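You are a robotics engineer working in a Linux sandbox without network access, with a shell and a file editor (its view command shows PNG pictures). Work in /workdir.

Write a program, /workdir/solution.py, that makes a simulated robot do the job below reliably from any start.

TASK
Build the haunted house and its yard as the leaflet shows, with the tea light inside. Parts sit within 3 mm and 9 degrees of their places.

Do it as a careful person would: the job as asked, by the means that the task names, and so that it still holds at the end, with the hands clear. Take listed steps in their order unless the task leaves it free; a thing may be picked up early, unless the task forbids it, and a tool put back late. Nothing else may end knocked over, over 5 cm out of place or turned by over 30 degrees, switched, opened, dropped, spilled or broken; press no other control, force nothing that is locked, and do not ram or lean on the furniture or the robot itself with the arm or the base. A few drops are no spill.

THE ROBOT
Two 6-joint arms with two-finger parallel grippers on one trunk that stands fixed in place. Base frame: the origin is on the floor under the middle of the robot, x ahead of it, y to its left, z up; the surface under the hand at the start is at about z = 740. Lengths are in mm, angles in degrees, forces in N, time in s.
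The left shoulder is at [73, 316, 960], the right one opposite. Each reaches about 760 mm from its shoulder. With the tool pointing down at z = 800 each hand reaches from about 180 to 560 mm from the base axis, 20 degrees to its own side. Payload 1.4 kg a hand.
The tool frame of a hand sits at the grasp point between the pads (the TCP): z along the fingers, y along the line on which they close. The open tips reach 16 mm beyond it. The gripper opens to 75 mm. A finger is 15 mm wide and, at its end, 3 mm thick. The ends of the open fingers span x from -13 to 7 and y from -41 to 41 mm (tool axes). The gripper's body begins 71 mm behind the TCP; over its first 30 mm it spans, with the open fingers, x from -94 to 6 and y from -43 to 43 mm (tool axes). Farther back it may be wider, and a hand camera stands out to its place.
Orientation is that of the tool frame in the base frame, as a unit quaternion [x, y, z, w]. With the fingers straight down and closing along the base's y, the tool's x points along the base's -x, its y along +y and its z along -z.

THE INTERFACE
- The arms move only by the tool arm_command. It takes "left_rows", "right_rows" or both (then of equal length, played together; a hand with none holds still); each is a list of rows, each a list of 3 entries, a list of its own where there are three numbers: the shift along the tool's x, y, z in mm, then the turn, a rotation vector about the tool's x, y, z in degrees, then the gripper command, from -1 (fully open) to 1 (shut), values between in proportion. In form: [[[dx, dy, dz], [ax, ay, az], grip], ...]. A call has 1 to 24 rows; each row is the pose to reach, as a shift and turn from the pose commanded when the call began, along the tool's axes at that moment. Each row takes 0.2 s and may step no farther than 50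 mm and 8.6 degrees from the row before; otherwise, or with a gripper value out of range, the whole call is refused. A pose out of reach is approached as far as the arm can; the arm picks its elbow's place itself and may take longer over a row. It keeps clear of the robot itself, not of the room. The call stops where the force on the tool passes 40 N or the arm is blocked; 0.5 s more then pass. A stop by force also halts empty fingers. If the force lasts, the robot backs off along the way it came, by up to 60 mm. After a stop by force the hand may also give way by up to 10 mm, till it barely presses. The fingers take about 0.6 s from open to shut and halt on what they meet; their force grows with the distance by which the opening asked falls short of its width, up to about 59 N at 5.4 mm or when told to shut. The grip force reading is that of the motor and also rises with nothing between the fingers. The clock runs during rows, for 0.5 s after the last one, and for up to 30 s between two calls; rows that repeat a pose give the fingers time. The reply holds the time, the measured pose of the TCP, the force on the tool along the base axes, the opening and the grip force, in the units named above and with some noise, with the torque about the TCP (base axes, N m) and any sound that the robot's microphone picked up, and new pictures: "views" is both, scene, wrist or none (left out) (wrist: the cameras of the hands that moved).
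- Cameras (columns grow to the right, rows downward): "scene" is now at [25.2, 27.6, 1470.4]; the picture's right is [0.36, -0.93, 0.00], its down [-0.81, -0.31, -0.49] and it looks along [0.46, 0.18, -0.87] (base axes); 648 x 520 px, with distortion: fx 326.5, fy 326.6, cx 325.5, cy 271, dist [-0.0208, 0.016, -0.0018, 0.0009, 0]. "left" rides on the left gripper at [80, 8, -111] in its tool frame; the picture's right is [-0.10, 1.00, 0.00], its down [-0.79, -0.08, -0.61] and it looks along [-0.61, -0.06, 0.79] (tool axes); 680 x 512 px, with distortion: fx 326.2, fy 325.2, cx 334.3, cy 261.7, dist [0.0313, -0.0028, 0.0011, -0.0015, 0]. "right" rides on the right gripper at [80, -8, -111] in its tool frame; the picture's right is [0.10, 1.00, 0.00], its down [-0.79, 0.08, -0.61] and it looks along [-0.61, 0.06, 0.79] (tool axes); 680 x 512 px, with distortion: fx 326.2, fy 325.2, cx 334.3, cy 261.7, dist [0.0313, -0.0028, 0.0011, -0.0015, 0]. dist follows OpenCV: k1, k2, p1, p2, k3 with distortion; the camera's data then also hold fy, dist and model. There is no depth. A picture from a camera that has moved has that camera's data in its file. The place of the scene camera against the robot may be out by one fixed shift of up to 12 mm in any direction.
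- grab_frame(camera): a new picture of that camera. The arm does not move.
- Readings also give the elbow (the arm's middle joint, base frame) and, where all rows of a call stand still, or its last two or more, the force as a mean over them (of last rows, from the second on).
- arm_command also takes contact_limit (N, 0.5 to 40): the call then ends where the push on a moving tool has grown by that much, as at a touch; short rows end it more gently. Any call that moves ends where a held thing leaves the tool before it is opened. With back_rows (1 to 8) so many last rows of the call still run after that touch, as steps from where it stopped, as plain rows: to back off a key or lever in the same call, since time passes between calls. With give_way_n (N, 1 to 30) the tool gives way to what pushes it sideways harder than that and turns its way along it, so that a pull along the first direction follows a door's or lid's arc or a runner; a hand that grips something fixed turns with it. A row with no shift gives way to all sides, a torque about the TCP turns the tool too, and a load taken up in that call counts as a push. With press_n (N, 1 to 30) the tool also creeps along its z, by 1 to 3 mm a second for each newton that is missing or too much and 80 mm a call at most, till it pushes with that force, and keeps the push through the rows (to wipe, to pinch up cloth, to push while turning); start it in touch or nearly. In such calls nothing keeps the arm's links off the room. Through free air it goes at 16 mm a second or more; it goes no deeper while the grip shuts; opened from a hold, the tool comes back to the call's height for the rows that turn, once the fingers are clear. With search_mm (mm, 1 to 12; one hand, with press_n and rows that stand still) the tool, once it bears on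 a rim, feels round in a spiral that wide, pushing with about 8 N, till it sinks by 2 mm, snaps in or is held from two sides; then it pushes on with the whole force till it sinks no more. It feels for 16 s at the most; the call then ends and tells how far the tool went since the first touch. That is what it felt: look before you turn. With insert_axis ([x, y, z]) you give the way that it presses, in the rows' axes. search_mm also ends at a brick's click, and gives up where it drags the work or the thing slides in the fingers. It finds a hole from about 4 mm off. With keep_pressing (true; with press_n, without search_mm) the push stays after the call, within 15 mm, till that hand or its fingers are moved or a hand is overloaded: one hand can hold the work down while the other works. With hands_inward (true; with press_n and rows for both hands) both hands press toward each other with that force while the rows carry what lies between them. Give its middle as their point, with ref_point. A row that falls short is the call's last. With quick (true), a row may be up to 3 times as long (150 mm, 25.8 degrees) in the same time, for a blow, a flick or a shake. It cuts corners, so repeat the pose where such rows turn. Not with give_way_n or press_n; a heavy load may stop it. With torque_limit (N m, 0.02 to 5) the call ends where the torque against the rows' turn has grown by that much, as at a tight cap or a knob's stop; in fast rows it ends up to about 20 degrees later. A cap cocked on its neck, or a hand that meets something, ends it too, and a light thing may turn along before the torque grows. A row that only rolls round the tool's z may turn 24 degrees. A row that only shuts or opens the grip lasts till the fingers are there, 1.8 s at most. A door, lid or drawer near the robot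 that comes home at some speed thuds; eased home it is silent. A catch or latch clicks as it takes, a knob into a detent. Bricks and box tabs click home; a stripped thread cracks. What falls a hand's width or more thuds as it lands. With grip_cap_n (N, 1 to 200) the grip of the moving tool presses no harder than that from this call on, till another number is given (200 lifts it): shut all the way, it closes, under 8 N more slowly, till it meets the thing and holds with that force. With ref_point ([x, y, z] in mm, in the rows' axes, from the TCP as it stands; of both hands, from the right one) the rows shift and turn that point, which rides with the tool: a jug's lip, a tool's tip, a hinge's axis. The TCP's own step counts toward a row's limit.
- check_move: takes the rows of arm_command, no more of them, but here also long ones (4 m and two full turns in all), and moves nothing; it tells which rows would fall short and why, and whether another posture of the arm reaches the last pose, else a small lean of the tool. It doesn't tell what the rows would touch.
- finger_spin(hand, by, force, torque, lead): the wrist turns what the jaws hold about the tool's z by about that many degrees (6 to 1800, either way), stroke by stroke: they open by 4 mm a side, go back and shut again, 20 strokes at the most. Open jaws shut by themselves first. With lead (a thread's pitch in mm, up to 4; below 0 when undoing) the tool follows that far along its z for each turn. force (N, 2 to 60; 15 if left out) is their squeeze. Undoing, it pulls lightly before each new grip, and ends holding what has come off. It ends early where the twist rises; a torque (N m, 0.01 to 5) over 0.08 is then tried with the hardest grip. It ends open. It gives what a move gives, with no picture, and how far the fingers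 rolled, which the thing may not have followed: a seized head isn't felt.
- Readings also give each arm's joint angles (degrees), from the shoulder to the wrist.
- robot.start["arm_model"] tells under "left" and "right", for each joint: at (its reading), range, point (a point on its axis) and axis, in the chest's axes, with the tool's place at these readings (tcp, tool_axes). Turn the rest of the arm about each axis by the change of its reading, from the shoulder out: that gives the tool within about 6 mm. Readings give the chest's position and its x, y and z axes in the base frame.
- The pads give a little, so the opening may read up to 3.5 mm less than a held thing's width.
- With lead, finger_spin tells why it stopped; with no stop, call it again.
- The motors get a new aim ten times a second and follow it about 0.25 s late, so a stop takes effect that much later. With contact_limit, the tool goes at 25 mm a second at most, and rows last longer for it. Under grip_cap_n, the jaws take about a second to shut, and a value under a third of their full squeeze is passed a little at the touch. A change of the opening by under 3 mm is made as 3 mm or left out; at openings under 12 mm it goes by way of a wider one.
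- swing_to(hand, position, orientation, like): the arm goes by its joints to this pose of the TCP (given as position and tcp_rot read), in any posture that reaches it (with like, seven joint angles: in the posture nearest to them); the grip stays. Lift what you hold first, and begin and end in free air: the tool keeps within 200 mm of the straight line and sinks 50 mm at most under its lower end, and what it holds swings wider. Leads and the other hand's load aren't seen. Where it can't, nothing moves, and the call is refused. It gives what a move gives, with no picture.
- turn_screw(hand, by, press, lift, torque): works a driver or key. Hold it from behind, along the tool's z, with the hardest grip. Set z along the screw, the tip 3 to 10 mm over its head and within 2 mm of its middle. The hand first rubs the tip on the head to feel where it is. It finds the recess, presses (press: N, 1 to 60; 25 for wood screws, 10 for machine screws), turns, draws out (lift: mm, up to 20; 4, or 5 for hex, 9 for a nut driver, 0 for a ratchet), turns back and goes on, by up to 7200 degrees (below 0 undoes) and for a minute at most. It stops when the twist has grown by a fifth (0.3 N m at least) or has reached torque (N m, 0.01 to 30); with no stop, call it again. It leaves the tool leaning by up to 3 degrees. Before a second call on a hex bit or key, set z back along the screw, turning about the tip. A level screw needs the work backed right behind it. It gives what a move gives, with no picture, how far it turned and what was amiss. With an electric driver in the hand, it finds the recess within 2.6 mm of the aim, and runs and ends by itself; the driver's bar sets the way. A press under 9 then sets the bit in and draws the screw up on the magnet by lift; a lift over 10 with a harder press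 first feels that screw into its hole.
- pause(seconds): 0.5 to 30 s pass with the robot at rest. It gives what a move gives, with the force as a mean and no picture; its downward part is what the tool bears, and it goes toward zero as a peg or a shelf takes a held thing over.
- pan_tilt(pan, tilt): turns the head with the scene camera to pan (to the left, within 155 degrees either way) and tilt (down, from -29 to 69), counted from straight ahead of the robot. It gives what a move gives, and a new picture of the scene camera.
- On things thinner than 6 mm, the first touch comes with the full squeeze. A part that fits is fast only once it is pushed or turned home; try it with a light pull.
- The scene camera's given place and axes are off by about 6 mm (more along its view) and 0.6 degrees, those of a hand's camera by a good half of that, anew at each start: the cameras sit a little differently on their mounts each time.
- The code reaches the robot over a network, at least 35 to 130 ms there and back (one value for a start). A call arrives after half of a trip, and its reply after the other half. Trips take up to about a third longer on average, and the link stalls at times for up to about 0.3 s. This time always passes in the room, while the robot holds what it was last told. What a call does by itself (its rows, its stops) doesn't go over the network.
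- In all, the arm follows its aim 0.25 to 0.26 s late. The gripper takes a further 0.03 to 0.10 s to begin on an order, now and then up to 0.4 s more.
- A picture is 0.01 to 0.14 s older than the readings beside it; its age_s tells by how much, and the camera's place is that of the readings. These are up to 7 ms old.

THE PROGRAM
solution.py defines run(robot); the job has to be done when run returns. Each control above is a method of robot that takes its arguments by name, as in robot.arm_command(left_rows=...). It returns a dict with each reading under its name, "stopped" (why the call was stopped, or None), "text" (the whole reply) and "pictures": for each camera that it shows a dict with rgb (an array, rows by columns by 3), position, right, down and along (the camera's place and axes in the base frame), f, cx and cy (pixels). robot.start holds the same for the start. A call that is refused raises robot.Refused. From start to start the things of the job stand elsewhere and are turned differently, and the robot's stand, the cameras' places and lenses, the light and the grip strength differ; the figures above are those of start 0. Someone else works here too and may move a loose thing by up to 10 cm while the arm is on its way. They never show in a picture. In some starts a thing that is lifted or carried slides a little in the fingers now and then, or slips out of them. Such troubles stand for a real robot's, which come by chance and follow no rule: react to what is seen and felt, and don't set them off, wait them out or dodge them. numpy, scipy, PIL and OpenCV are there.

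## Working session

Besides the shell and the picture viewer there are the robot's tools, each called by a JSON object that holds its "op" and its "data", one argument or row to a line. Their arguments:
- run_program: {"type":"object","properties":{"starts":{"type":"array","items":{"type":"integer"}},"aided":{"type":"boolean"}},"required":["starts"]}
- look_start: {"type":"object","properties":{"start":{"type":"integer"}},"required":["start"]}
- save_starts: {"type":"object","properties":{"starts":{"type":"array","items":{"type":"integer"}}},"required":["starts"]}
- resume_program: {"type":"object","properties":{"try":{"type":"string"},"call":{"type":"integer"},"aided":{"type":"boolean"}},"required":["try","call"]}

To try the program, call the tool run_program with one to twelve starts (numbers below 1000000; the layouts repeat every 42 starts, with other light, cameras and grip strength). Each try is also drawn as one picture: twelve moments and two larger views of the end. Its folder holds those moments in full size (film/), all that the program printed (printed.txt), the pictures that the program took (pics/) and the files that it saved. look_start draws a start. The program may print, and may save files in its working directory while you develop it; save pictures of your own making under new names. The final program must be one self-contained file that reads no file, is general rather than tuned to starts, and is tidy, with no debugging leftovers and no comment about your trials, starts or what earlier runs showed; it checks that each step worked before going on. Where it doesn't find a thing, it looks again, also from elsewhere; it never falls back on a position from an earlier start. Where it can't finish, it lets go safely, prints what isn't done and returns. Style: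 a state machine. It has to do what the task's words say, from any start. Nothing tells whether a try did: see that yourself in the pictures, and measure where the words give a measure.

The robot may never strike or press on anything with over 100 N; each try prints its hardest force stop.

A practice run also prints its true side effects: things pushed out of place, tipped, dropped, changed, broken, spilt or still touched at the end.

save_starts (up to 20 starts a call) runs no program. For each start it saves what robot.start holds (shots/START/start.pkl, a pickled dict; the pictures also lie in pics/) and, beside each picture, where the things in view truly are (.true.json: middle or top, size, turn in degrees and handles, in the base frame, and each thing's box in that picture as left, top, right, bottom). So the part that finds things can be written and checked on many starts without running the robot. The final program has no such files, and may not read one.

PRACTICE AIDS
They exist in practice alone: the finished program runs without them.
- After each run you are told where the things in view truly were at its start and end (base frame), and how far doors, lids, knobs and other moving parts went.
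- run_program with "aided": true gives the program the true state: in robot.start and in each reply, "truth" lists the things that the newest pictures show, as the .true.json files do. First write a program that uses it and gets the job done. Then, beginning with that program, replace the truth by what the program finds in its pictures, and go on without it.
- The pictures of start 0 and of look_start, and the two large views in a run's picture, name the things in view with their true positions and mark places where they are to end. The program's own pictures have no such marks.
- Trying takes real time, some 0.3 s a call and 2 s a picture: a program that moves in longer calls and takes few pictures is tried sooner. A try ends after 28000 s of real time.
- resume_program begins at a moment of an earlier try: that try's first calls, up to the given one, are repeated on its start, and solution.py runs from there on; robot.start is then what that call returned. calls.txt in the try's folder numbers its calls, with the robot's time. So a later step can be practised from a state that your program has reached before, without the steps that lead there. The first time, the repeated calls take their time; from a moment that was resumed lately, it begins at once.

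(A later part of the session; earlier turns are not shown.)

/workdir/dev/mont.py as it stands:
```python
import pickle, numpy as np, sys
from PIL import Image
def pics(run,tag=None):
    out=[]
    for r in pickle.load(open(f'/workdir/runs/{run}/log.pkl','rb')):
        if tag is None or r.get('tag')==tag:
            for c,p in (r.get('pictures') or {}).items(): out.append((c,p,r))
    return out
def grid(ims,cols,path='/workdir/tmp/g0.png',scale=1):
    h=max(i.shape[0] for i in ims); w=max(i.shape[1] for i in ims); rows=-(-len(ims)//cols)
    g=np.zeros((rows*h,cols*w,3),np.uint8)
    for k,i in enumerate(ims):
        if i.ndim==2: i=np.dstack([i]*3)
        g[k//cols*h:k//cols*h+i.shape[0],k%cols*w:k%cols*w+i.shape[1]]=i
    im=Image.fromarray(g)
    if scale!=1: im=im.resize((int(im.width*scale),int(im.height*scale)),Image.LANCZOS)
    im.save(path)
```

```bash
cd /workdir/dev; cat show.py | head -40; python3 show.py 020_start12 37 38; cat src/65_finding.py
```

```text
"""show.py RUN_DIR_PREFIX n[:x,y,w] ... : the program's pictures with the fitted edges"""
import sys,cv2,glob,pickle,re,numpy as np
from mont import grid
run=sorted(glob.glob(f'/workdir/runs/{sys.argv[1]}'))[-1]
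calls=[l.split() for l in open(run+'/calls.txt')]
pics=sorted(glob.glob(run+'/pics/*.png'))
ims=[]
for a in sys.argv[2:]:
    if '=' in a: continue
    n,*crop=a.split(':'); n=int(n)
    try: cam,marks=pickle.load(open(f'{run}/fit_{n:04d}.pkl','rb'))
    except FileNotFoundError: marks=[]
    f=[p for p in pics if not p.split('/')[-1].startswith('000')][[int(c[0]) for c in calls if c[-1] in('grab_frame','pan_tilt')].index(n)]
    im=cv2.imread(f)[...,::-1]
    if crop and crop[0]=='a' or (crop and crop[0][0].isalpha()):
        P=np.concatenate([m[0] for m in marks if crop[0]=='a' or crop[0] in m[2]]); c=(P.min(0)+P.max(0))/2; w=int(max(np.ptp(P[:,0]),np.ptp(P[:,1])*4/3)*1.3+70); x,y=int(c[0]-w/2),int(c[1]-w*3/8)
    elif crop: x,y,w=map(int,crop[0].split(','))
    else: x,y,w=0,0,680
    k=720/w; im=cv2.warpAffine(im,np.array([[k,0,-x*k+(k-1)/2],[0,k,-y*k+(k-1)/2]]),(720,540),flags=cv2.INTER_CUBIC)
    if 'plain=1' not in sys.argv:
      for px,ok,label in marks:
        for u,v in ((px-(x,y))*k+(k-1)/2).round().astype(int):
            if 0<=u<719 and 0<=v<539: im[v:v+2-(k<1.5),u:u+2-(k<1.5)]=(0,255,0) if ok else (255,0,0)
    cv2.putText(im,str(n),(5,20),0,0.7,(255,255,0),2); ims.append(im)
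grid(ims,2 if 1<len(ims)<5 else min(3,len(ims)),scale=1 if len(ims)<5 else 0.72)
# --------------------------------------------------------------------------
# Finding the things
# --------------------------------------------------------------------------

TABLE = np.array([(200, -560), (700, 600)])
NOWHERE = shift(z=-500)
IN_SLOT = [0.5, 0.2, 0.2, 0.5, 0.2, 0.2]
LOOSE_IN_PLACE = np.array([1.5, 1.5, 2.5, 3, 2.5, 2])
BOARD_MOVES, LOOSE_MOVES = [8, 8, 0, 0, 0, 4], [6, 6, 2, 3, 3, 7]


@dataclass
class Search:
    """How a thing is sought in a picture from afar."""
    side: tuple  # the range of y where it is sought first
    yaws: range
    candidates: int
    spread: list
    alike: tuple = (np.eye(4),)  # poses in which it looks much the same


RACK_YAWS, ROOF_ALIKE = range(-114, -65, 6), (np.eye(4), flat(9, 0, 0, 180))
SEARCHES = {
    "base": Search((-200, 300), range(0, 360, 8), 2, [8, 8, 0.1, 0.05, 0.05, 4], tuple(turn(2, [0, 90, 180, 270]))),
    "left rack": Search((100, 560), RACK_YAWS, 3, [8, 8, 0.1, 0.05, 0.05, 4]),
    "right rack": Search((-480, 0), RACK_YAWS, 3, [8, 8, 0.1, 0.05, 0.05, 4]),
    "left roof board": Search((-480, 100), range(0, 180, 12), 4, [5, 5, 3, 4, 4, 7], ROOF_ALIKE),
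    "right roof board": Search((-480, 100), range(0, 180, 12), 4, [5, 5, 3, 4, 4, 7], ROOF_ALIKE),
    "tea light": Search((-520, 100), range(1), 6, [4, 4, 5, 6, 6, 0]),
}


class Missing(Trouble):
    """A thing is not where it was."""

    def __init__(self, name):
        super().__init__(f"the {name} is not where it was")
        self.name = name


def tilt_of(pose):
    return math.degrees(math.acos(min(1.0, pose[2, 2])))


class Finder:
    def __init__(self, robot, belief, arms, eyes):
        self.robot, self.belief, self.arms, self.eyes = robot, belief, arms, eyes
        for name in SEARCHES:
            belief.put(name, None, NOWHERE, [0] * 6)
        for name, spot in STOCK.items():
            belief.put(name, spot.board, spot.place, IN_SLOT)
        belief.keep_out = [(np.eye(4), np.array([(200, -900, 0), (1200, 900, 885.0)]))]
        self.behind, self.front = None, None

    def search(self, picture, name, widely):
        """Seek a thing in one picture: near where it last was, or else on its side of the table."""
        search, last = SEARCHES[name], self.belief.pose(name)
        area, yaws = np.c_[TABLE[:, 0], search.side], search.yaws
        if widely:
            area, yaws = TABLE, range(0, 360, yaws.step) if len(yaws) > 1 else yaws
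        elif last[2, 3] > 0:
            area = last[:2, 3] + [[-130], [130]]
            yaws = heading(last) + np.arange(-42, 43, 6) if name in RACKS else yaws
        poses = self.eyes.likely_poses(picture, name, area, TOP - 4 * (name == "tea light"), yaws, search.candidates, 40)
        others = np.array([self.belief.pose(other)[:3, 3] for other in LOOSE if other != name])
        poses = [pose @ alike for pose in poses for alike in search.alike
                 if name in BOARDS or norm(others - pose[:3, 3]).min() > 45]
        return self.eyes.choose(picture, name, poses, search.spread)

    def overviews(self):
        """Pictures of the whole table: from the head with the arms out of its way, then from elsewhere."""
        for hand in SIDE:
            self.arms.park(hand)
        yield self.eyes.take("scene")
        for pan in (0, -25, 25):
            yield Picture("scene", self.robot.pan_tilt(pan=pan, tilt=58)["pictures"]["scene"])
        for hand in SIDE:
            self.arms.park(hand, np.array([15, 0, 75, 90, 90, 0.0]))
            yield self.eyes.take(hand)
            self.arms.park(hand)

    def survey(self, names):
        """Find things from afar; gives those that were not found."""
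        for attempt, picture in enumerate(self.overviews()):
            for name in (name for name in BOARDS if name not in names):
                self.eyes.find(picture, name, BOARD_MOVES)
            names = [name for name in names if not self.search(picture, name, attempt > 0)]
            if not names:
                break
        if not set(names) & set(BOARDS):
            self.fence_in()
        return names

    def fence_in(self):
        """Keep the arms high wherever other things may stand: behind the boards and beside the kit."""
        corners = {name: footprint(name, self.belief.pose(name)) for name in SEARCHES if self.belief.pose(name)[2, 3] > 0}
        if self.behind is None:
            x = np.mean([self.belief.pose(rack)[0, 3] for rack in RACKS])
            self.front = min(corners[rack][:, 0].min() for rack in RACKS)
            foot = max(x + 185, corners["base"][:, 0].max() + 35)
            self.behind = [(self.belief.pose("left rack"), np.array([(-200, 170, -50), (170, 500, 115.0)])),
                           (shift(foot, 0, TABLE_Z) @ turn(1, 25), np.array([(0, -1200, 0), (600, 1200, 330.0)]))]
        across = np.concatenate(list(corners.values()))[:, 1]
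        self.belief.keep_out = self.behind + [(np.eye(4), np.array([(200, low, 0), (1200, high, 860.0)])) for low, high in (
            (across.max() + 120, 1200), (-1200, across.min() - 120))]

    def view(self, hand, views):
        """Take a picture from the first of some tool poses that the hand can get to."""
        for tool in views[:5]:
            try:
                self.arms.go(hand, tool)
                return self.eyes.take(hand)
            except NoRoute:
                continue
        return None

    def boards_in(self, picture, without=None):
        return {name: self.eyes.find(picture, name, BOARD_MOVES, without=without) for name in BOARDS}

    def calibrate(self, hand, wanted=4):
        """Learn an arm's errors from pictures of its fingers and of the base in unlike postures."""
        used, good = [self.belief.arms[hand].joints], 0
        for _ in range(wanted + 3):
            tools, _, postures = self.eyes.viewpoints(hand, self.belief.pose("base")[:3, 3], (250, 340), elevations=(42, 90))
            unlike = np.min([norm((postures - q) * (0.5, 1, 1, 1, 1, 0.5)) for q in used], 0)
            tools = tools[np.argsort(abs(unlike - 60) + norm(postures - used[-1]) / 8)[:100]]
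            picture = self.view(hand, tools[Room(self.belief).clearance(hand, tools, alone=True, rough=True) > 27])
            if picture is None:
                continue
            used.append(self.belief.arms[hand].joints)
            if good < 2:
                self.eyes.fingers(picture)
            good += bool(self.boards_in(picture)["base"])
            if good == wanted:
                return
        raise Missing("base")

    def close_views(self, name, count, distances=(170, 250), elevations=(45, 90)):
        """Pictures of a thing from nearby, by the nearer hand first."""
        middle = apply(self.belief.pose(name), SKINS[kind_of(name)]).mean(0)
        for hand in sorted(SIDE, key=lambda hand: -SIDE[hand] * middle[1]):
            for _ in range(count):
                picture = self.view(hand, self.eyes.best_views(hand, middle, [name], distances, elevations, alone=True))
                if picture is not None:
                    yield picture

    def examine(self, name):
        """A close look at a loose thing, which may lie either way round, and aslant on a board's edge."""
        search, last = SEARCHES[name], self.belief.pose(name)
        level = [flat(*last[:2, 3], TOP + 0.5, heading(last)) @ alike for alike in search.alike]
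        aslant = [pose @ shift(z=10) @ turn(2, way) @ turn(0, 20) @ turn(2, -way) @ shift(z=-10)
                  for pose in level for way in range(0, 360, 60)]
        lower = [shift(z=-BOARD) @ pose for pose in level]
        for picture in self.close_views(name, 2):
            self.boards_in(picture)
            spread = np.multiply(search.spread, (1, 1, 1.5, 1.2, 1.2, 1))
            fit = self.eyes.choose(picture, name, level, spread, 0.75) or self.eyes.choose(picture, name, level + lower + aslant, spread, 0.6)
            if fit:
                pose = self.belief.pose(name)
                support = min((TABLE_Z, TOP), key=lambda z: abs(z - pose[2, 3]))
                if tilt_of(pose) < 6 and abs(pose[2, 3] - support) < 5:
                    self.belief.put(name, None, flat(*pose[:2, 3], support, heading(pose)), np.multiply(spread, 0.3))
                    self.eyes.find(picture, name)
                return
        raise Missing(name)

    def offset(self, picture, name):
        """How far a piece is seen from the place it was put in: distance and angle, or None if it is not seen."""
        belief = self.belief
        if not self.eyes.find(picture, belief.things[name].parent, BOARD_MOVES, without=name):
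            return None
        before = belief.x.copy(), belief.P.copy()
        belief.loosen(name, LOOSE_IN_PLACE * (1, 1, 1, 1, 1, name != "tea light"))
        fit = self.eyes.find(picture, name)
        middle = shift(*SKINS[kind_of(name)].mean(0))
        offset = gap(belief.things[name].nominal @ middle, belief.local(name) @ middle)
        belief.x, belief.P = before
        return offset if fit else None

    def confirm(self, name, cameras):
        """Whether a piece sits where it was put, by pictures from where the hands are and, if need be, from elsewhere."""
        against = 0
        for picture in itertools.chain(map(self.eyes.take, cameras), self.close_views(name, 2, (170, 300), (20, 70))):
            offset = self.offset(picture, name)
            if offset is not None and offset[0] < 2.9 and offset[1] < 6:
                self.eyes.find(picture, name)
                return True
            against += offset is not None
            if against > 1:
                break
        return False
```

View /workdir/tmp/g0.png

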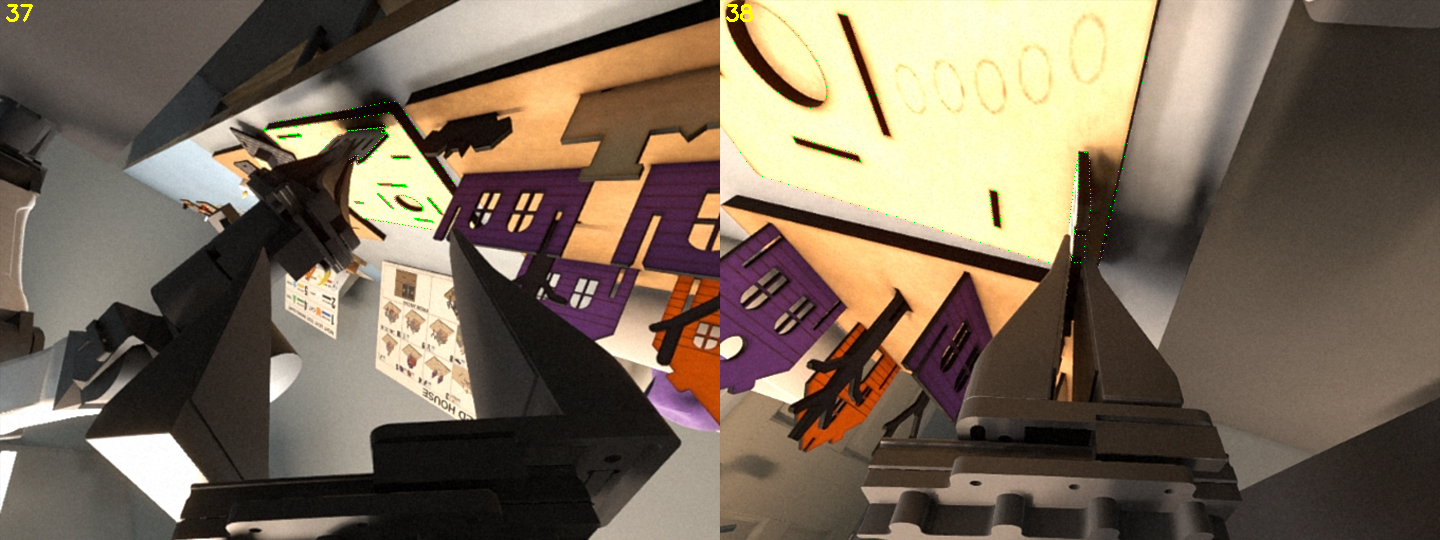

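```bash
cd /workdir/dev; sed -n 60,156p src/10_geometry.py; ./lg '020_start13' 30 60 -m | cut -c1-170 | head -30
```

```text
    """Points (n, 3) moved by a pose, or by each of an array of poses."""
    return np.asarray(points, float) @ np.swapaxes(T[..., :3, :3], -1, -2) + T[..., None, :3, 3]


def norm(v):
    return np.linalg.norm(v, axis=-1)


def unit(v):
    return v / np.maximum(norm(v), 1e-9)[..., None]


def gap(A, B):
    """Distance and angle between two poses."""
    d = untwist(inv(A) @ B)
    return norm(d[..., :3]), norm(d[..., 3:])


def heading(T):
    return math.degrees(math.atan2(T[1, 0], T[0, 0]))


def flat(x, y, z, yaw):
    return shift(x, y, z) @ turn(2, yaw)


# --------------------------------------------------------------------------
# The robot
# --------------------------------------------------------------------------

SIDE = {"left": 1.0, "right": -1.0}
OTHER = {"left": "right", "right": "left"}
SHOULDER = np.array([60.0, 300.0, 960.0])
SHOULDER_OUT, UPPER_ARM, FOREARM, ELBOW_OUT, WRIST = 20.0, 264.0, 245.0, 60.0, 73.7
HAND = np.array([44.1, 0.0, 166.5])
JOINT_RANGE = np.array([[-148, 173], [-88, 118], [2, 175], [-88, 88], [2, 178], [-118, 118.0]])
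FULL_OPENING = 75.0
DOWN = turn(1, 180)


def links(hand, q):
    """Frames of the six joints and of the tool, for one posture or rows of them."""
    s, q = SIDE[hand], np.asarray(q, float)
    steps = (shift(*SHOULDER * (1, s, 1)) @ turn(2, -s * q[..., 0]),
             shift(x=SHOULDER_OUT) @ turn(1, q[..., 1]),
             shift(z=UPPER_ARM) @ turn(1, q[..., 2]),
             shift(-ELBOW_OUT, 0, FOREARM) @ turn(1, q[..., 3]),
             shift(z=WRIST) @ turn(0, s * (90 - q[..., 4])),
             turn(2, -s * q[..., 5]),
             shift(*HAND))
    frames = [steps[0]]
    for step in steps[1:]:
        frames.append(frames[-1] @ step)
    return frames


def forward(hand, q):
    return links(hand, q)[-1]


def backward(hand, T):
    """Joint angles for a tool pose or an array of them; NaN where it is too far."""
    s = SIDE[hand]
    wrist = T[..., :3, 3] - T[..., :3, 0] * HAND[0] - T[..., :3, 2] * HAND[2] - SHOULDER * (1, s, 1)
    azimuth = np.arctan2(wrist[..., 1], wrist[..., 0])
    cos, sin = np.cos(azimuth), np.sin(azimuth)
    sideways = cos[..., None] * T[..., 1, :3] - sin[..., None] * T[..., 0, :3]
    pitch = np.arctan2(cos * T[..., 0, 2] + sin * T[..., 1, 2], T[..., 2, 2]) % (2 * math.pi)
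    lean, roll = np.arcsin(np.clip(-sideways[..., 2], -1, 1)), np.arctan2(sideways[..., 0], sideways[..., 1])
    out = np.hypot(wrist[..., 0], wrist[..., 1]) - SHOULDER_OUT - WRIST * np.sin(pitch)
    up = wrist[..., 2] - WRIST * np.cos(pitch)
    fore = math.hypot(FOREARM, ELBOW_OUT)
    cosine = (out**2 + up**2 - UPPER_ARM**2 - fore**2) / (2 * UPPER_ARM * fore)
    bend = np.arccos(np.where(abs(cosine) <= 1, cosine, np.nan))
    shoulder = np.arctan2(out, up) - np.arctan2(fore * np.sin(bend), UPPER_ARM + fore * cosine)
    elbow = bend + math.atan2(ELBOW_OUT, FOREARM)
    return np.degrees(np.stack([-s * azimuth, shoulder, elbow, pitch - shoulder - elbow, math.pi / 2 - s * lean, -s * roll], -1))


def slack(q):
    """Degrees left to the nearest joint stop, or half the millimetres to a stretched arm; negative out of reach."""
    room = np.minimum(q - JOINT_RANGE[:, 0], JOINT_RANGE[:, 1] - q).min(-1)
    bend = q[..., 2] - math.degrees(math.atan2(ELBOW_OUT, FOREARM))
    return np.nan_to_num(np.minimum(room, (0.0196 * bend * abs(bend) - 1) / 2), nan=-90.0)


def hand_weight_torques(hand, q):
    """About the four joints that the hand's weight bends."""
    frames = links(hand, q)
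    middle = apply(frames[-1], [(-35, 0, -110)])[..., 0, :]
    axes = [frames[j][..., :3, 1] for j in (1, 2, 3)] + [-SIDE[hand] * frames[4][..., :3, 0]]
    return np.stack([(axis * np.cross(middle - frames[j + 1][..., :3, 3], (0, 0, -0.012))).sum(-1)
                     for j, axis in enumerate(axes)], -1)


def camera_mount(hand):
    return shift(80.4, 7.9 * SIDE[hand], -111.3) @ turn(2, 90 + 5.6 * SIDE[hand]) @ turn(0, -37.76)
58#30 EXP trial right gravestone right lean=22 land=-2.4 pull=1.2 press=3.0
60#31 r slide<hoverx3 w 3.0 state [-0.2 -3.5 10.3 -22.0 -0.1 0.4] edge [-0.2 -3.6 1.9]
60#32 r slide<settlex1 w 3.0 state [1.1 -2.1 10.4 -22.2 -0.2 -0.0] edge [1.1 -2.2 1.9]
61#33 r slide<settlex1 w 3.0 state [1.3 -2.8 10.1 -22.0 -0.1 -0.1] edge [1.3 -2.9 1.6]
62#34 r slide<settlex1 w 3.0 state [0.6 -2.0 11.9 -22.0 -0.1 0.1] edge [0.6 -2.2 3.5]
62#36 EXP hover read [0.6 -2.2 3.5 -22.0 -0.1 0.1] seen [0.9 -1.8 3.5 -21.7 0.3 0.3] wob [-0.1 -0.3 0.0 -0.1 1.6 1.0] lagq [1.0 5.0 -2.7 1.2 -2.0 -1.3] piece [-0.4 -0.0 -
64#37 r follow<insertx5 w 3.0 state [-0.0 -1.1 6.9 -21.8 0.1 0.2] edge [-0.0 -1.3 -1.5]
64#39 EXP press read [-0.0 -1.3 -1.5 -21.8 0.1 0.2] seen [0.3 -1.4 -1.5 -21.6 0.0 0.3] wob [0.2 -0.5 0.2 0.4 1.7 0.8] lagq [1.3 7.8 3.7 -14.6 1.1 -0.9] piece [-0.2 -0.0 -
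67#40 r follow<insertx5 w 3.0 state [0.9 1.2 6.3 -21.8 -0.5 0.1] edge [0.9 1.1 -2.1]
67#42 EXP pull  read [0.9 1.1 -2.1 -21.8 -0.5 0.1] seen [0.7 -0.2 -1.5 -21.9 -0.3 0.4] wob [0.8 -0.5 0.2 1.4 -0.1 -0.1] lagq [-1.9 3.9 6.6 -31.2 5.6 -5.6] piece [-0.3 -0.
69#43 r follow<insertx6 w 3.0 state [0.8 1.4 2.9 -3.4 0.0 0.0] edge [0.8 1.4 -4.9]
69#45 EXP right read [0.8 1.4 -4.9 -3.4 0.0 0.0] seen [0.7 -0.2 -4.5 -3.9 0.2 0.6] wob [0.3 0.4 -0.8 3.1 -1.0 0.0] lagq [-0.2 3.0 9.3 -16.8 3.6 1.2] piece [-0.5 -0.3 0.2 
69#45 EXP result OK
71#46 r relax<back_outx2 w 3.0 state [0.6 -0.3 3.2 -3.7 -0.1 0.1] edge [0.6 -0.3 -4.6]
72#47 r slide<draw_outx4 w 3.0 state [0.5 0.3 19.3 -3.7 -0.1 0.1] edge [0.5 0.3 11.5]
72#47 PRINT fit: a pose is out of the right arm's reach
72#47 RECOVER right gravestone cpu 16
72#47 FINISH right gravestone cpu 16
74#48 r relax<let_gox2 w 3.0
75#49 r jaws<let_gox2 w 13.0
79#50 l travel<parkx17 w 75.0
86#52 r travel<parkx25 w 13.0
86#52 PRINT Not done: right gravestone
86#52 end rss 175 cpu 16.34300855
```

```bash
cd /workdir/dev; cat src/35_room.py; cat /workdir/solution.py; cat smoke.py; cat fake.py | head -80
```

```text
# --------------------------------------------------------------------------
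# The room at one moment: what is in the way of a hand or of a camera
# --------------------------------------------------------------------------

FAR = 30.0  # clearances are not told apart beyond this
ROBOT_BOXES = np.array([[(-90, -450, 790), (170, 450, 866)], [(-70, -30, 860), (10, 50, 1600)]], float)
HOME = np.array([-8, -5, 100, 62, 90, -8.0])
PARKED = np.array([-45, -10, 100, 70, 90, 0.0])


def box_distance(points, box):
    beyond = np.maximum(box[0] - points, points - box[1])
    return norm(np.maximum(beyond, 0)) + np.minimum(beyond.max(-1), 0)


class Room:
    def __init__(self, belief):
        self.belief = belief
        self.poses = {name: belief.pose(name) for name in belief.things}
        self.tools = {hand: belief.pose(hand) for hand in SIDE}
        self.postures = {hand: arm.joints for hand, arm in belief.arms.items()}
        self.openings = {hand: arm.opening for hand, arm in belief.arms.items()}
        self.loads = {hand: belief.children(hand) for hand in SIDE}
        self.keep_out = list(belief.keep_out)

    def suppose(self, hand, tool, opening=None):
        """Imagine a hand, with its load, at another pose."""
        for name in self.loads[hand]:
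            self.poses[name] = tool @ inv(self.tools[hand]) @ self.poses[name]
        self.tools[hand], self.postures[hand] = tool, np.nan_to_num(self.belief.postures(hand, tool))
        self.openings[hand] = self.openings[hand] if opening is None else opening
        return self

    def with_poses(self, poses):
        room = copy.copy(self)
        room.poses = self.poses | poses
        return room

    def lying_on(self, board):
        """The loose things that lie on a board."""
        size = SHAPES[kind_of(board)][0].box[1, :2]
        return [name for name in LOOSE if self.belief.things[name].parent is None
                and (abs((inv(self.poses[board]) @ self.poses[name])[:2, 3]) < size).all()]

    def moved(self, board, pose):
        """The room after a board has moved, with what is on it."""
        move = pose @ inv(self.poses[board])
        return self.with_poses({name: move @ self.poses[name]
                                for name in [board, *self.belief.children(board), *self.lying_on(board)]})

    def emptied(self):
        """The room with nothing in the hands."""
        room = copy.copy(self)
        room.loads = {hand: [] for hand in SIDE}
        return room

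    def solids(self, skip=()):
        return [(name, prism, pose @ prism.frame) for name, pose in self.poses.items() if name not in skip
                for prism in SHAPES[kind_of(name)]]

    def distances(self, points, skip=()):
        """Distance of each point (n, 3) to the things and to the table."""
        least = np.minimum(points[:, 2] - TABLE_Z, FAR)
        for _, prism, frame in self.solids(skip):
            corners = apply(frame, block(*prism.box.T))
            low, high = corners.min(0) - FAR, corners.max(0) + FAR
            near = np.flatnonzero(points[:, 2] < high[2])
            near = near[((points[near] > low) & (points[near] < high)).all(1)]
            least[near] = np.minimum(least[near], prism.distance(apply(inv(frame), points[near])))
        return least

    def skin(self, hand, opening):
        """Points on a hand and its load, in the tool's frame."""
        return np.concatenate([hand_skin(hand, round(opening))] + [
            apply(inv(self.tools[hand]) @ self.poses[name], SKINS[kind_of(name)]) for name in self.loads[hand]])

    def balls(self, hand, tools):
        return arm_balls(links(hand, np.nan_to_num(self.belief.postures(hand, tools))))

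    def clearance(self, hand, tools, opening=None, skip=(), alone=False, rough=False):
        """Least room round an arm, its hand and its load, for each of an array of tool poses."""
        opening = self.openings[hand] if opening is None else opening
        skin = self.skin(hand, opening)
        skip = [*skip, *self.loads[hand], *(self.loads[OTHER[hand]] if alone else ())]
        points = apply(tools, skin[::3] if rough else skin)
        least = self.distances(points.reshape(-1, 3), skip).reshape(points.shape[:2]).min(1)
        few = points[:, ::1 if rough else 3]
        balls = self.balls(hand, tools)
        boxes = [(np.eye(4), box) for box in ROBOT_BOXES] + self.keep_out
        for frame, box in boxes:
            least = np.minimum(least, box_distance(apply(inv(frame), few), box).min(1))
        for frame, box in boxes + [(frame, prism.box) for _, prism, frame in self.solids(skip)]:
            least = np.minimum(least, (box_distance(apply(inv(frame), balls[:, 2:]), box) - ARM_RADII[2:]).min(1))
        own = norm(few[:, :, None] - balls[:, None, :10]) - ARM_RADII[:10] + 10
        least = np.minimum(least, own.min((1, 2)))
        return least if alone else np.minimum(least, self._from_other_arm(hand, few, balls))

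    def from_other_arm(self, hand, tools):
        return self._from_other_arm(hand, apply(tools, self.skin(hand, self.openings[hand])[::3]), self.balls(hand, tools))

    def _from_other_arm(self, hand, points, balls):
        other = OTHER[hand]
        theirs = arm_balls(links(other, self.postures[other]))
        apart = norm(balls[:, :, None] - theirs) - ARM_RADII[:, None] - ARM_RADII
        least = np.minimum(apart.min((1, 2)), (norm(points[:, :, None] - theirs) - ARM_RADII).min((1, 2)))
        for hull, frame in hand_solids(other, self.openings[other]):
            back = inv(self.tools[other] @ frame)
            least = np.minimum(least, hull.distance(apply(back, points)).min(1))
            least = np.minimum(least, (hull.distance(apply(back, balls)) - ARM_RADII).min(1))
        return least - 10

    def hidden(self, points, eye, camera, skip=(), snug=()):
        """Which points an eye does not see. Things in `snug` may touch the points."""
        hidden = np.zeros(len(points), bool)
        for name, prism, frame in self.solids(skip):
            back = inv(frame)
            hidden |= prism.hides(apply(back, points), apply(back, [eye])[0], -0.35 if name in snug else 1.0)
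        for box in ROBOT_BOXES[:1]:
            hidden |= np.less(*ray_in_box(points, eye, box))
        for hand in SIDE:
            for hull, frame in hand_solids(hand, self.openings[hand])[:-2 if hand == camera else None]:
                back = inv(self.tools[hand] @ frame)
                hidden |= hull.hides(apply(back, points), apply(back, [eye])[0], 1.0 if hand == camera else 2.5)
            balls = arm_balls(links(hand, self.postures[hand])) - eye
            ways = points - eye
            along = np.clip(ways @ balls.T / (ways**2).sum(1)[:, None], 0, 1)
            hidden |= (norm(along[..., None] * ways[:, None] - balls) < ARM_RADII).any(1)
        return hidden

    def edges_seen(self, name, view, camera, lens):
        """The edges of a thing that a camera at the pose `view` shows."""
        pose = self.poses[name]
        edges = facing_edges(SHAPES[kind_of(name)], (inv(pose) @ view)[:3, 3])
        points = apply(inv(view) @ pose, edges.points)
        edges = edges[lens.shows(lens.project(points)) & (points[:, 2] > 30)]
        snug = [self.belief.things[name].parent, *BOARDS]
        return edges[~self.hidden(apply(pose, edges.points), view[:3, 3], camera, [name], snug)]

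    def route(self, hand, goal, rng, margin=14.0):
        """Postures that lead to the goal with room to spare, or None."""
        ends = np.array([self.postures[hand], goal])
        tools = self.belief.tools(hand, ends)
        at_ends = self.clearance(hand, tools)

        def free(a, b):
            count = int(way_length(hand, a, b) / 14) + 2
            way = self.belief.tools(hand, a + np.linspace(0, 1, count)[:, None] * (b - a))
            need = np.minimum(margin, np.min([at_ends[i] - 2 + 0.15 * gap(tools[i], way)[0] for i in (0, 1)], 0))
            return all((self.clearance(hand, way[k::3]) >= need[k::3]).all() for k in range(min(3, count)))

        nodes = [*ends, HOME]
        for q, tool in zip(ends, tools):
            nodes += [q - (0, lift, 0, 0, 0, 0) for lift in (7, 18, 35)]
            nodes += [self.belief.postures(hand, T) for T in (shift(z=40) @ tool, shift(z=100) @ tool, tool @ shift(z=-50))]
        known = {}
        for _ in range(4):
            nodes = nodes[:2] + [q for q in nodes[2:] if slack(q) > 0.5]
            way = lazy_search(np.array(nodes), free, known)
            if way is not None:
                return [nodes[i] for i in way[1:]]
            more = ends[rng.integers(0, 2, 40)] + rng.normal(0, 18, (40, 6)) - (0, 15, 0, 0, 0, 0)
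            more = more[slack(more) > 2]
            nodes += list(more[self.clearance(hand, self.belief.tools(hand, more)) > margin][:8])
        return None


def way_length(hand, a, b):
    """About how far the hand's farthest point goes between two postures."""
    distances, angles = gap(*(lambda way: (way[:-1], way[1:]))(forward(hand, a + np.linspace(0, 1, 5)[:, None] * (b - a))))
    return distances.sum() + 1.5 * angles.sum()


def lazy_search(nodes, free, known, most=40):
    """Shortest way from node 0 to node 1; only the links that it would use are checked."""
    lengths = norm((nodes[:, None] - nodes) * (1, 1, 1, 0.6, 0.6, 0.4)) + 5
    for _ in range(most):
        for (i, j), is_free in known.items():
            lengths[i, j] = lengths[j, i] = lengths[i, j] if is_free else np.inf
        costs, before = dijkstra(lengths, indices=0, return_predecessors=True)
        if np.isinf(costs[1]):
            return None
        way = [1]
        while way[0] != 0:
            way.insert(0, before[way[0]])
        for link in (tuple(sorted(pair)) for pair in zip(way, way[1:])):
            if link not in known:
                known[link] = free(nodes[link[0]], nodes[link[1]])
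            if not known[link]:
                break
        else:
            return way
    return None
import sys; sys.path.insert(0,'/workdir/dev')
from exp_hook import *
Finder.examine=lambda s,n:None
Planner.in_the_way=lambda s,n:None
def run(robot):
    k=int(os.getcwd().split('start')[-1])
    def prepare(J):
        J.todo=[{0:'right wall',6:'right wall',34:'left wall',39:'right wall',15:'left wall',17:'right wall',4:'left wall',12:'left fence',13:'right gravestone',35:'ghost'}[k]]
    core.MOST_FITTINGS=11; core.MOST_TROUBLES=1
    drive(robot, prepare, 330)
"""smoke.py K : runs /workdir/solution.py on the offline stand-in"""
import sys,os,shutil
k=int(sys.argv[1]); d=f'/tmp/smoke/start{k}'; shutil.rmtree(d,ignore_errors=True); os.makedirs(d)
sys.path[:0]=['/workdir/dev','/workdir']
import fake
os.chdir(d)
import solution, harness
R=fake.Fake(k)
class Proxy:
    def __getattr__(s,a): return harness.STATE[0] if a=='state' else getattr(harness.JOB[0],a)
R.job=Proxy()
solution.run(R)
print('t',round(R.t),'calls',R.calls,R.hits,R.events[:5])
"""offline stand-in for the robot: kinematics only, eyes answer from the truth"""
import os; os.environ['OMP_NUM_THREADS']='1'; os.environ['OPENBLAS_NUM_THREADS']='1'
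from load import *
cv2.setNumThreads(1)
class Refused(Exception): pass
class Fake:
    Refused=Refused
    def __init__(s,k,seed=0):
        s.start=pickle.load(open(f'/workdir/shots/{k}/start.pkl','rb')); s.rng=np.random.default_rng(k+100*seed)
        W=s.W=Belief(); W.read(s.start); W.x=np.sqrt(np.diag(W.P))*np.clip(s.rng.normal(size=len(W.x)),-2,2)
        for h in SIDE: W.x[W.blocks[h,'wobble']]=0
        F,rel=pickle.load(open(f'/workdir/dev/lay/{k}.pkl','rb'))
        if k in (23,40): rel=pickle.load(open('/workdir/dev/lay/0.pkl','rb'))[1]
        for n in BOARDS: W.put(n,None,F[n],[0]*6)
        for n,sp in STOCK.items(): W.put(n,sp.board,sp.place,[0]*6)
        for n in LOOSE:
            T=F['right rack']@rel[n]; W.put(n,None,flat(*T[:2,3],752,heading(T)),[0]*6)
        s.cmd={h:W.arms[h].reading for h in SIDE}; s.t=0; s.calls=0; s.pics=0; s.held={h:None for h in SIDE}; s.job=None; s.hits={}; s.events=[]
    def reply(s):
        r={'stopped':None,'t':s.t}
        for h,a in s.W.arms.items():
            r|={h+'_position':a.reading[:3,3],h+'_tcp_rot':Rotation.from_matrix(a.reading[:3,:3]).as_quat(),h+'_joint angles':np.insert(a.joints,2,0),h+'_grip_width':a.opening,h+'_contact_force':[0,0,0]}
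        return r
    def place(s,h,T):
        q=backward(h,T)
        if slack(q)<-1.5: return False
        s.W.arms[h].reading,s.W.arms[h].joints=T,q; return True
    def arm_command(s,left_rows=None,right_rows=None,**o):
        h,rows=('left',left_rows) if left_rows else ('right',right_rows); W=s.W; c0=s.cmd[h]; a=W.arms[h]; last=c0; extra={}
        assert 1<=len(rows)<=24
        state=s.job.state.name; tools=[]
        for d,w,g in rows:
            T=c0@twist([*d,*w]); dd,aa=gap(last,T); assert dd<=50 and aa<=8.6 and -1<=g<=1,(dd,aa,g); last=T; s.cmd[h]=T
            qc=backward(h,T); q=np.clip(a.joints,qc-STICTION,qc+STICTION)
            if slack(qc)<-1.5 or not s.place(h,forward(h,q)): extra={'reach':'short'}; s.cmd[h]=a.reading; break
            n=s.held[h]; f=s.job.fitting
            if n and state=='FIT':
                seat=W.pose(f.spot.board)@f.pose; e=untwist(inv(seat)@W.pose(n))
                if e[2]<f.spot.stroke-.5:
                    e[2]=max(e[2],f.spot.stroke-1.5 if abs(e[3])>6 else 0); e[:2]=0
                    s.place(h,forward(h,W.posture(h,seat@twist(e)@inv(W.local(n))))) or s.events.append('clamp')
            want=(1-g)*37.5
            if g==1 and not n and a.opening>1:
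                H=s.job.hand; e=untwist(inv(W.pose(h))@W.pose(H.name)@H.grasp.pose)
                if H.name=='tea light': e[3:]=0
                if norm(e[:3])<9 and norm(e[3:])<9:
                    n=s.held[h]=H.name; a.opening=H.grasp.width-.8
                    if state=='ARRANGE' and n!='base': n=s.held[h]=W.things[n].parent
                    W.attach(n,h,[0]*6)
                else: s.events.append(f'missed {H.name} {e}')
            if n and g<1:
                s.held[h]=None; T=W.pose(n)
                if n in BOARDS: W.put(n,None,flat(*T[:2,3],752,heading(T)),[0]*6)
                elif f is not None and state=='FIT':
                    if n=='tea light': W.put(n,f.spot.board,f.pose,[0]*6)
                    else:
                        e=gap(W.pose(f.spot.board)@f.pose,T)
                        if e[0]>4 or e[1]>5: s.events.append(f'released off {n} {e}')
                        W.put(n,f.spot.board,f.pose,[0]*6)
                else: s.events.append(f'let go {n}'); W.attach(n,None,[0]*6)
            if not s.held[h]: a.opening=want
            tools.append(W.pose(h))
        if tools and s.held[h] not in BOARDS:
            R=Room(W); tools=np.array(tools); fine=s.job.arms.fine
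            if fine and s.held[h]: R.loads[h]=[]
            if s.held[h] and state=='ARRANGE': R.loads[h]=[]
            skip=[s.held[h]] if s.held[h] else []
            c=R.clearance(h,tools,skip=skip).min()
            if c<(-0.5 if fine else 1.5):
                pts=apply(tools,R.skin(h,a.opening)).reshape(-1,3); d={n:R.distances(pts,[m for m in R.poses if m!=n]).min() for n in R.poses if n not in skip+R.loads[h]}
                d['arm']=R.from_other_arm(h,tools).min(); who=min(d,key=d.get)
                k=f'{state} {s.job.current()} {h[0]} {"fine" if fine else "travel"} {who if d[who]<c+1 else "?"}'; s.hits[k]=round(min(float(c),s.hits.get(k,9)),1)
        s.t+=0.2*len(rows)+0.6; s.calls+=1
        return s.reply()|extra
    def grab_frame(s,camera): s.t+=.15; s.calls+=1; s.pics+=1; return {'pictures':{camera:s.start['pictures'][camera]}}
    def pan_tilt(s,pan,tilt): s.t+=1.5; return s.grab_frame('scene')
_thing=Eyes.thing; _travel=Arms.travel
def thing(self,picture,name,*a,**k):
    self.flabel=name
    try: return _thing(self,picture,name,*a,**k)
```

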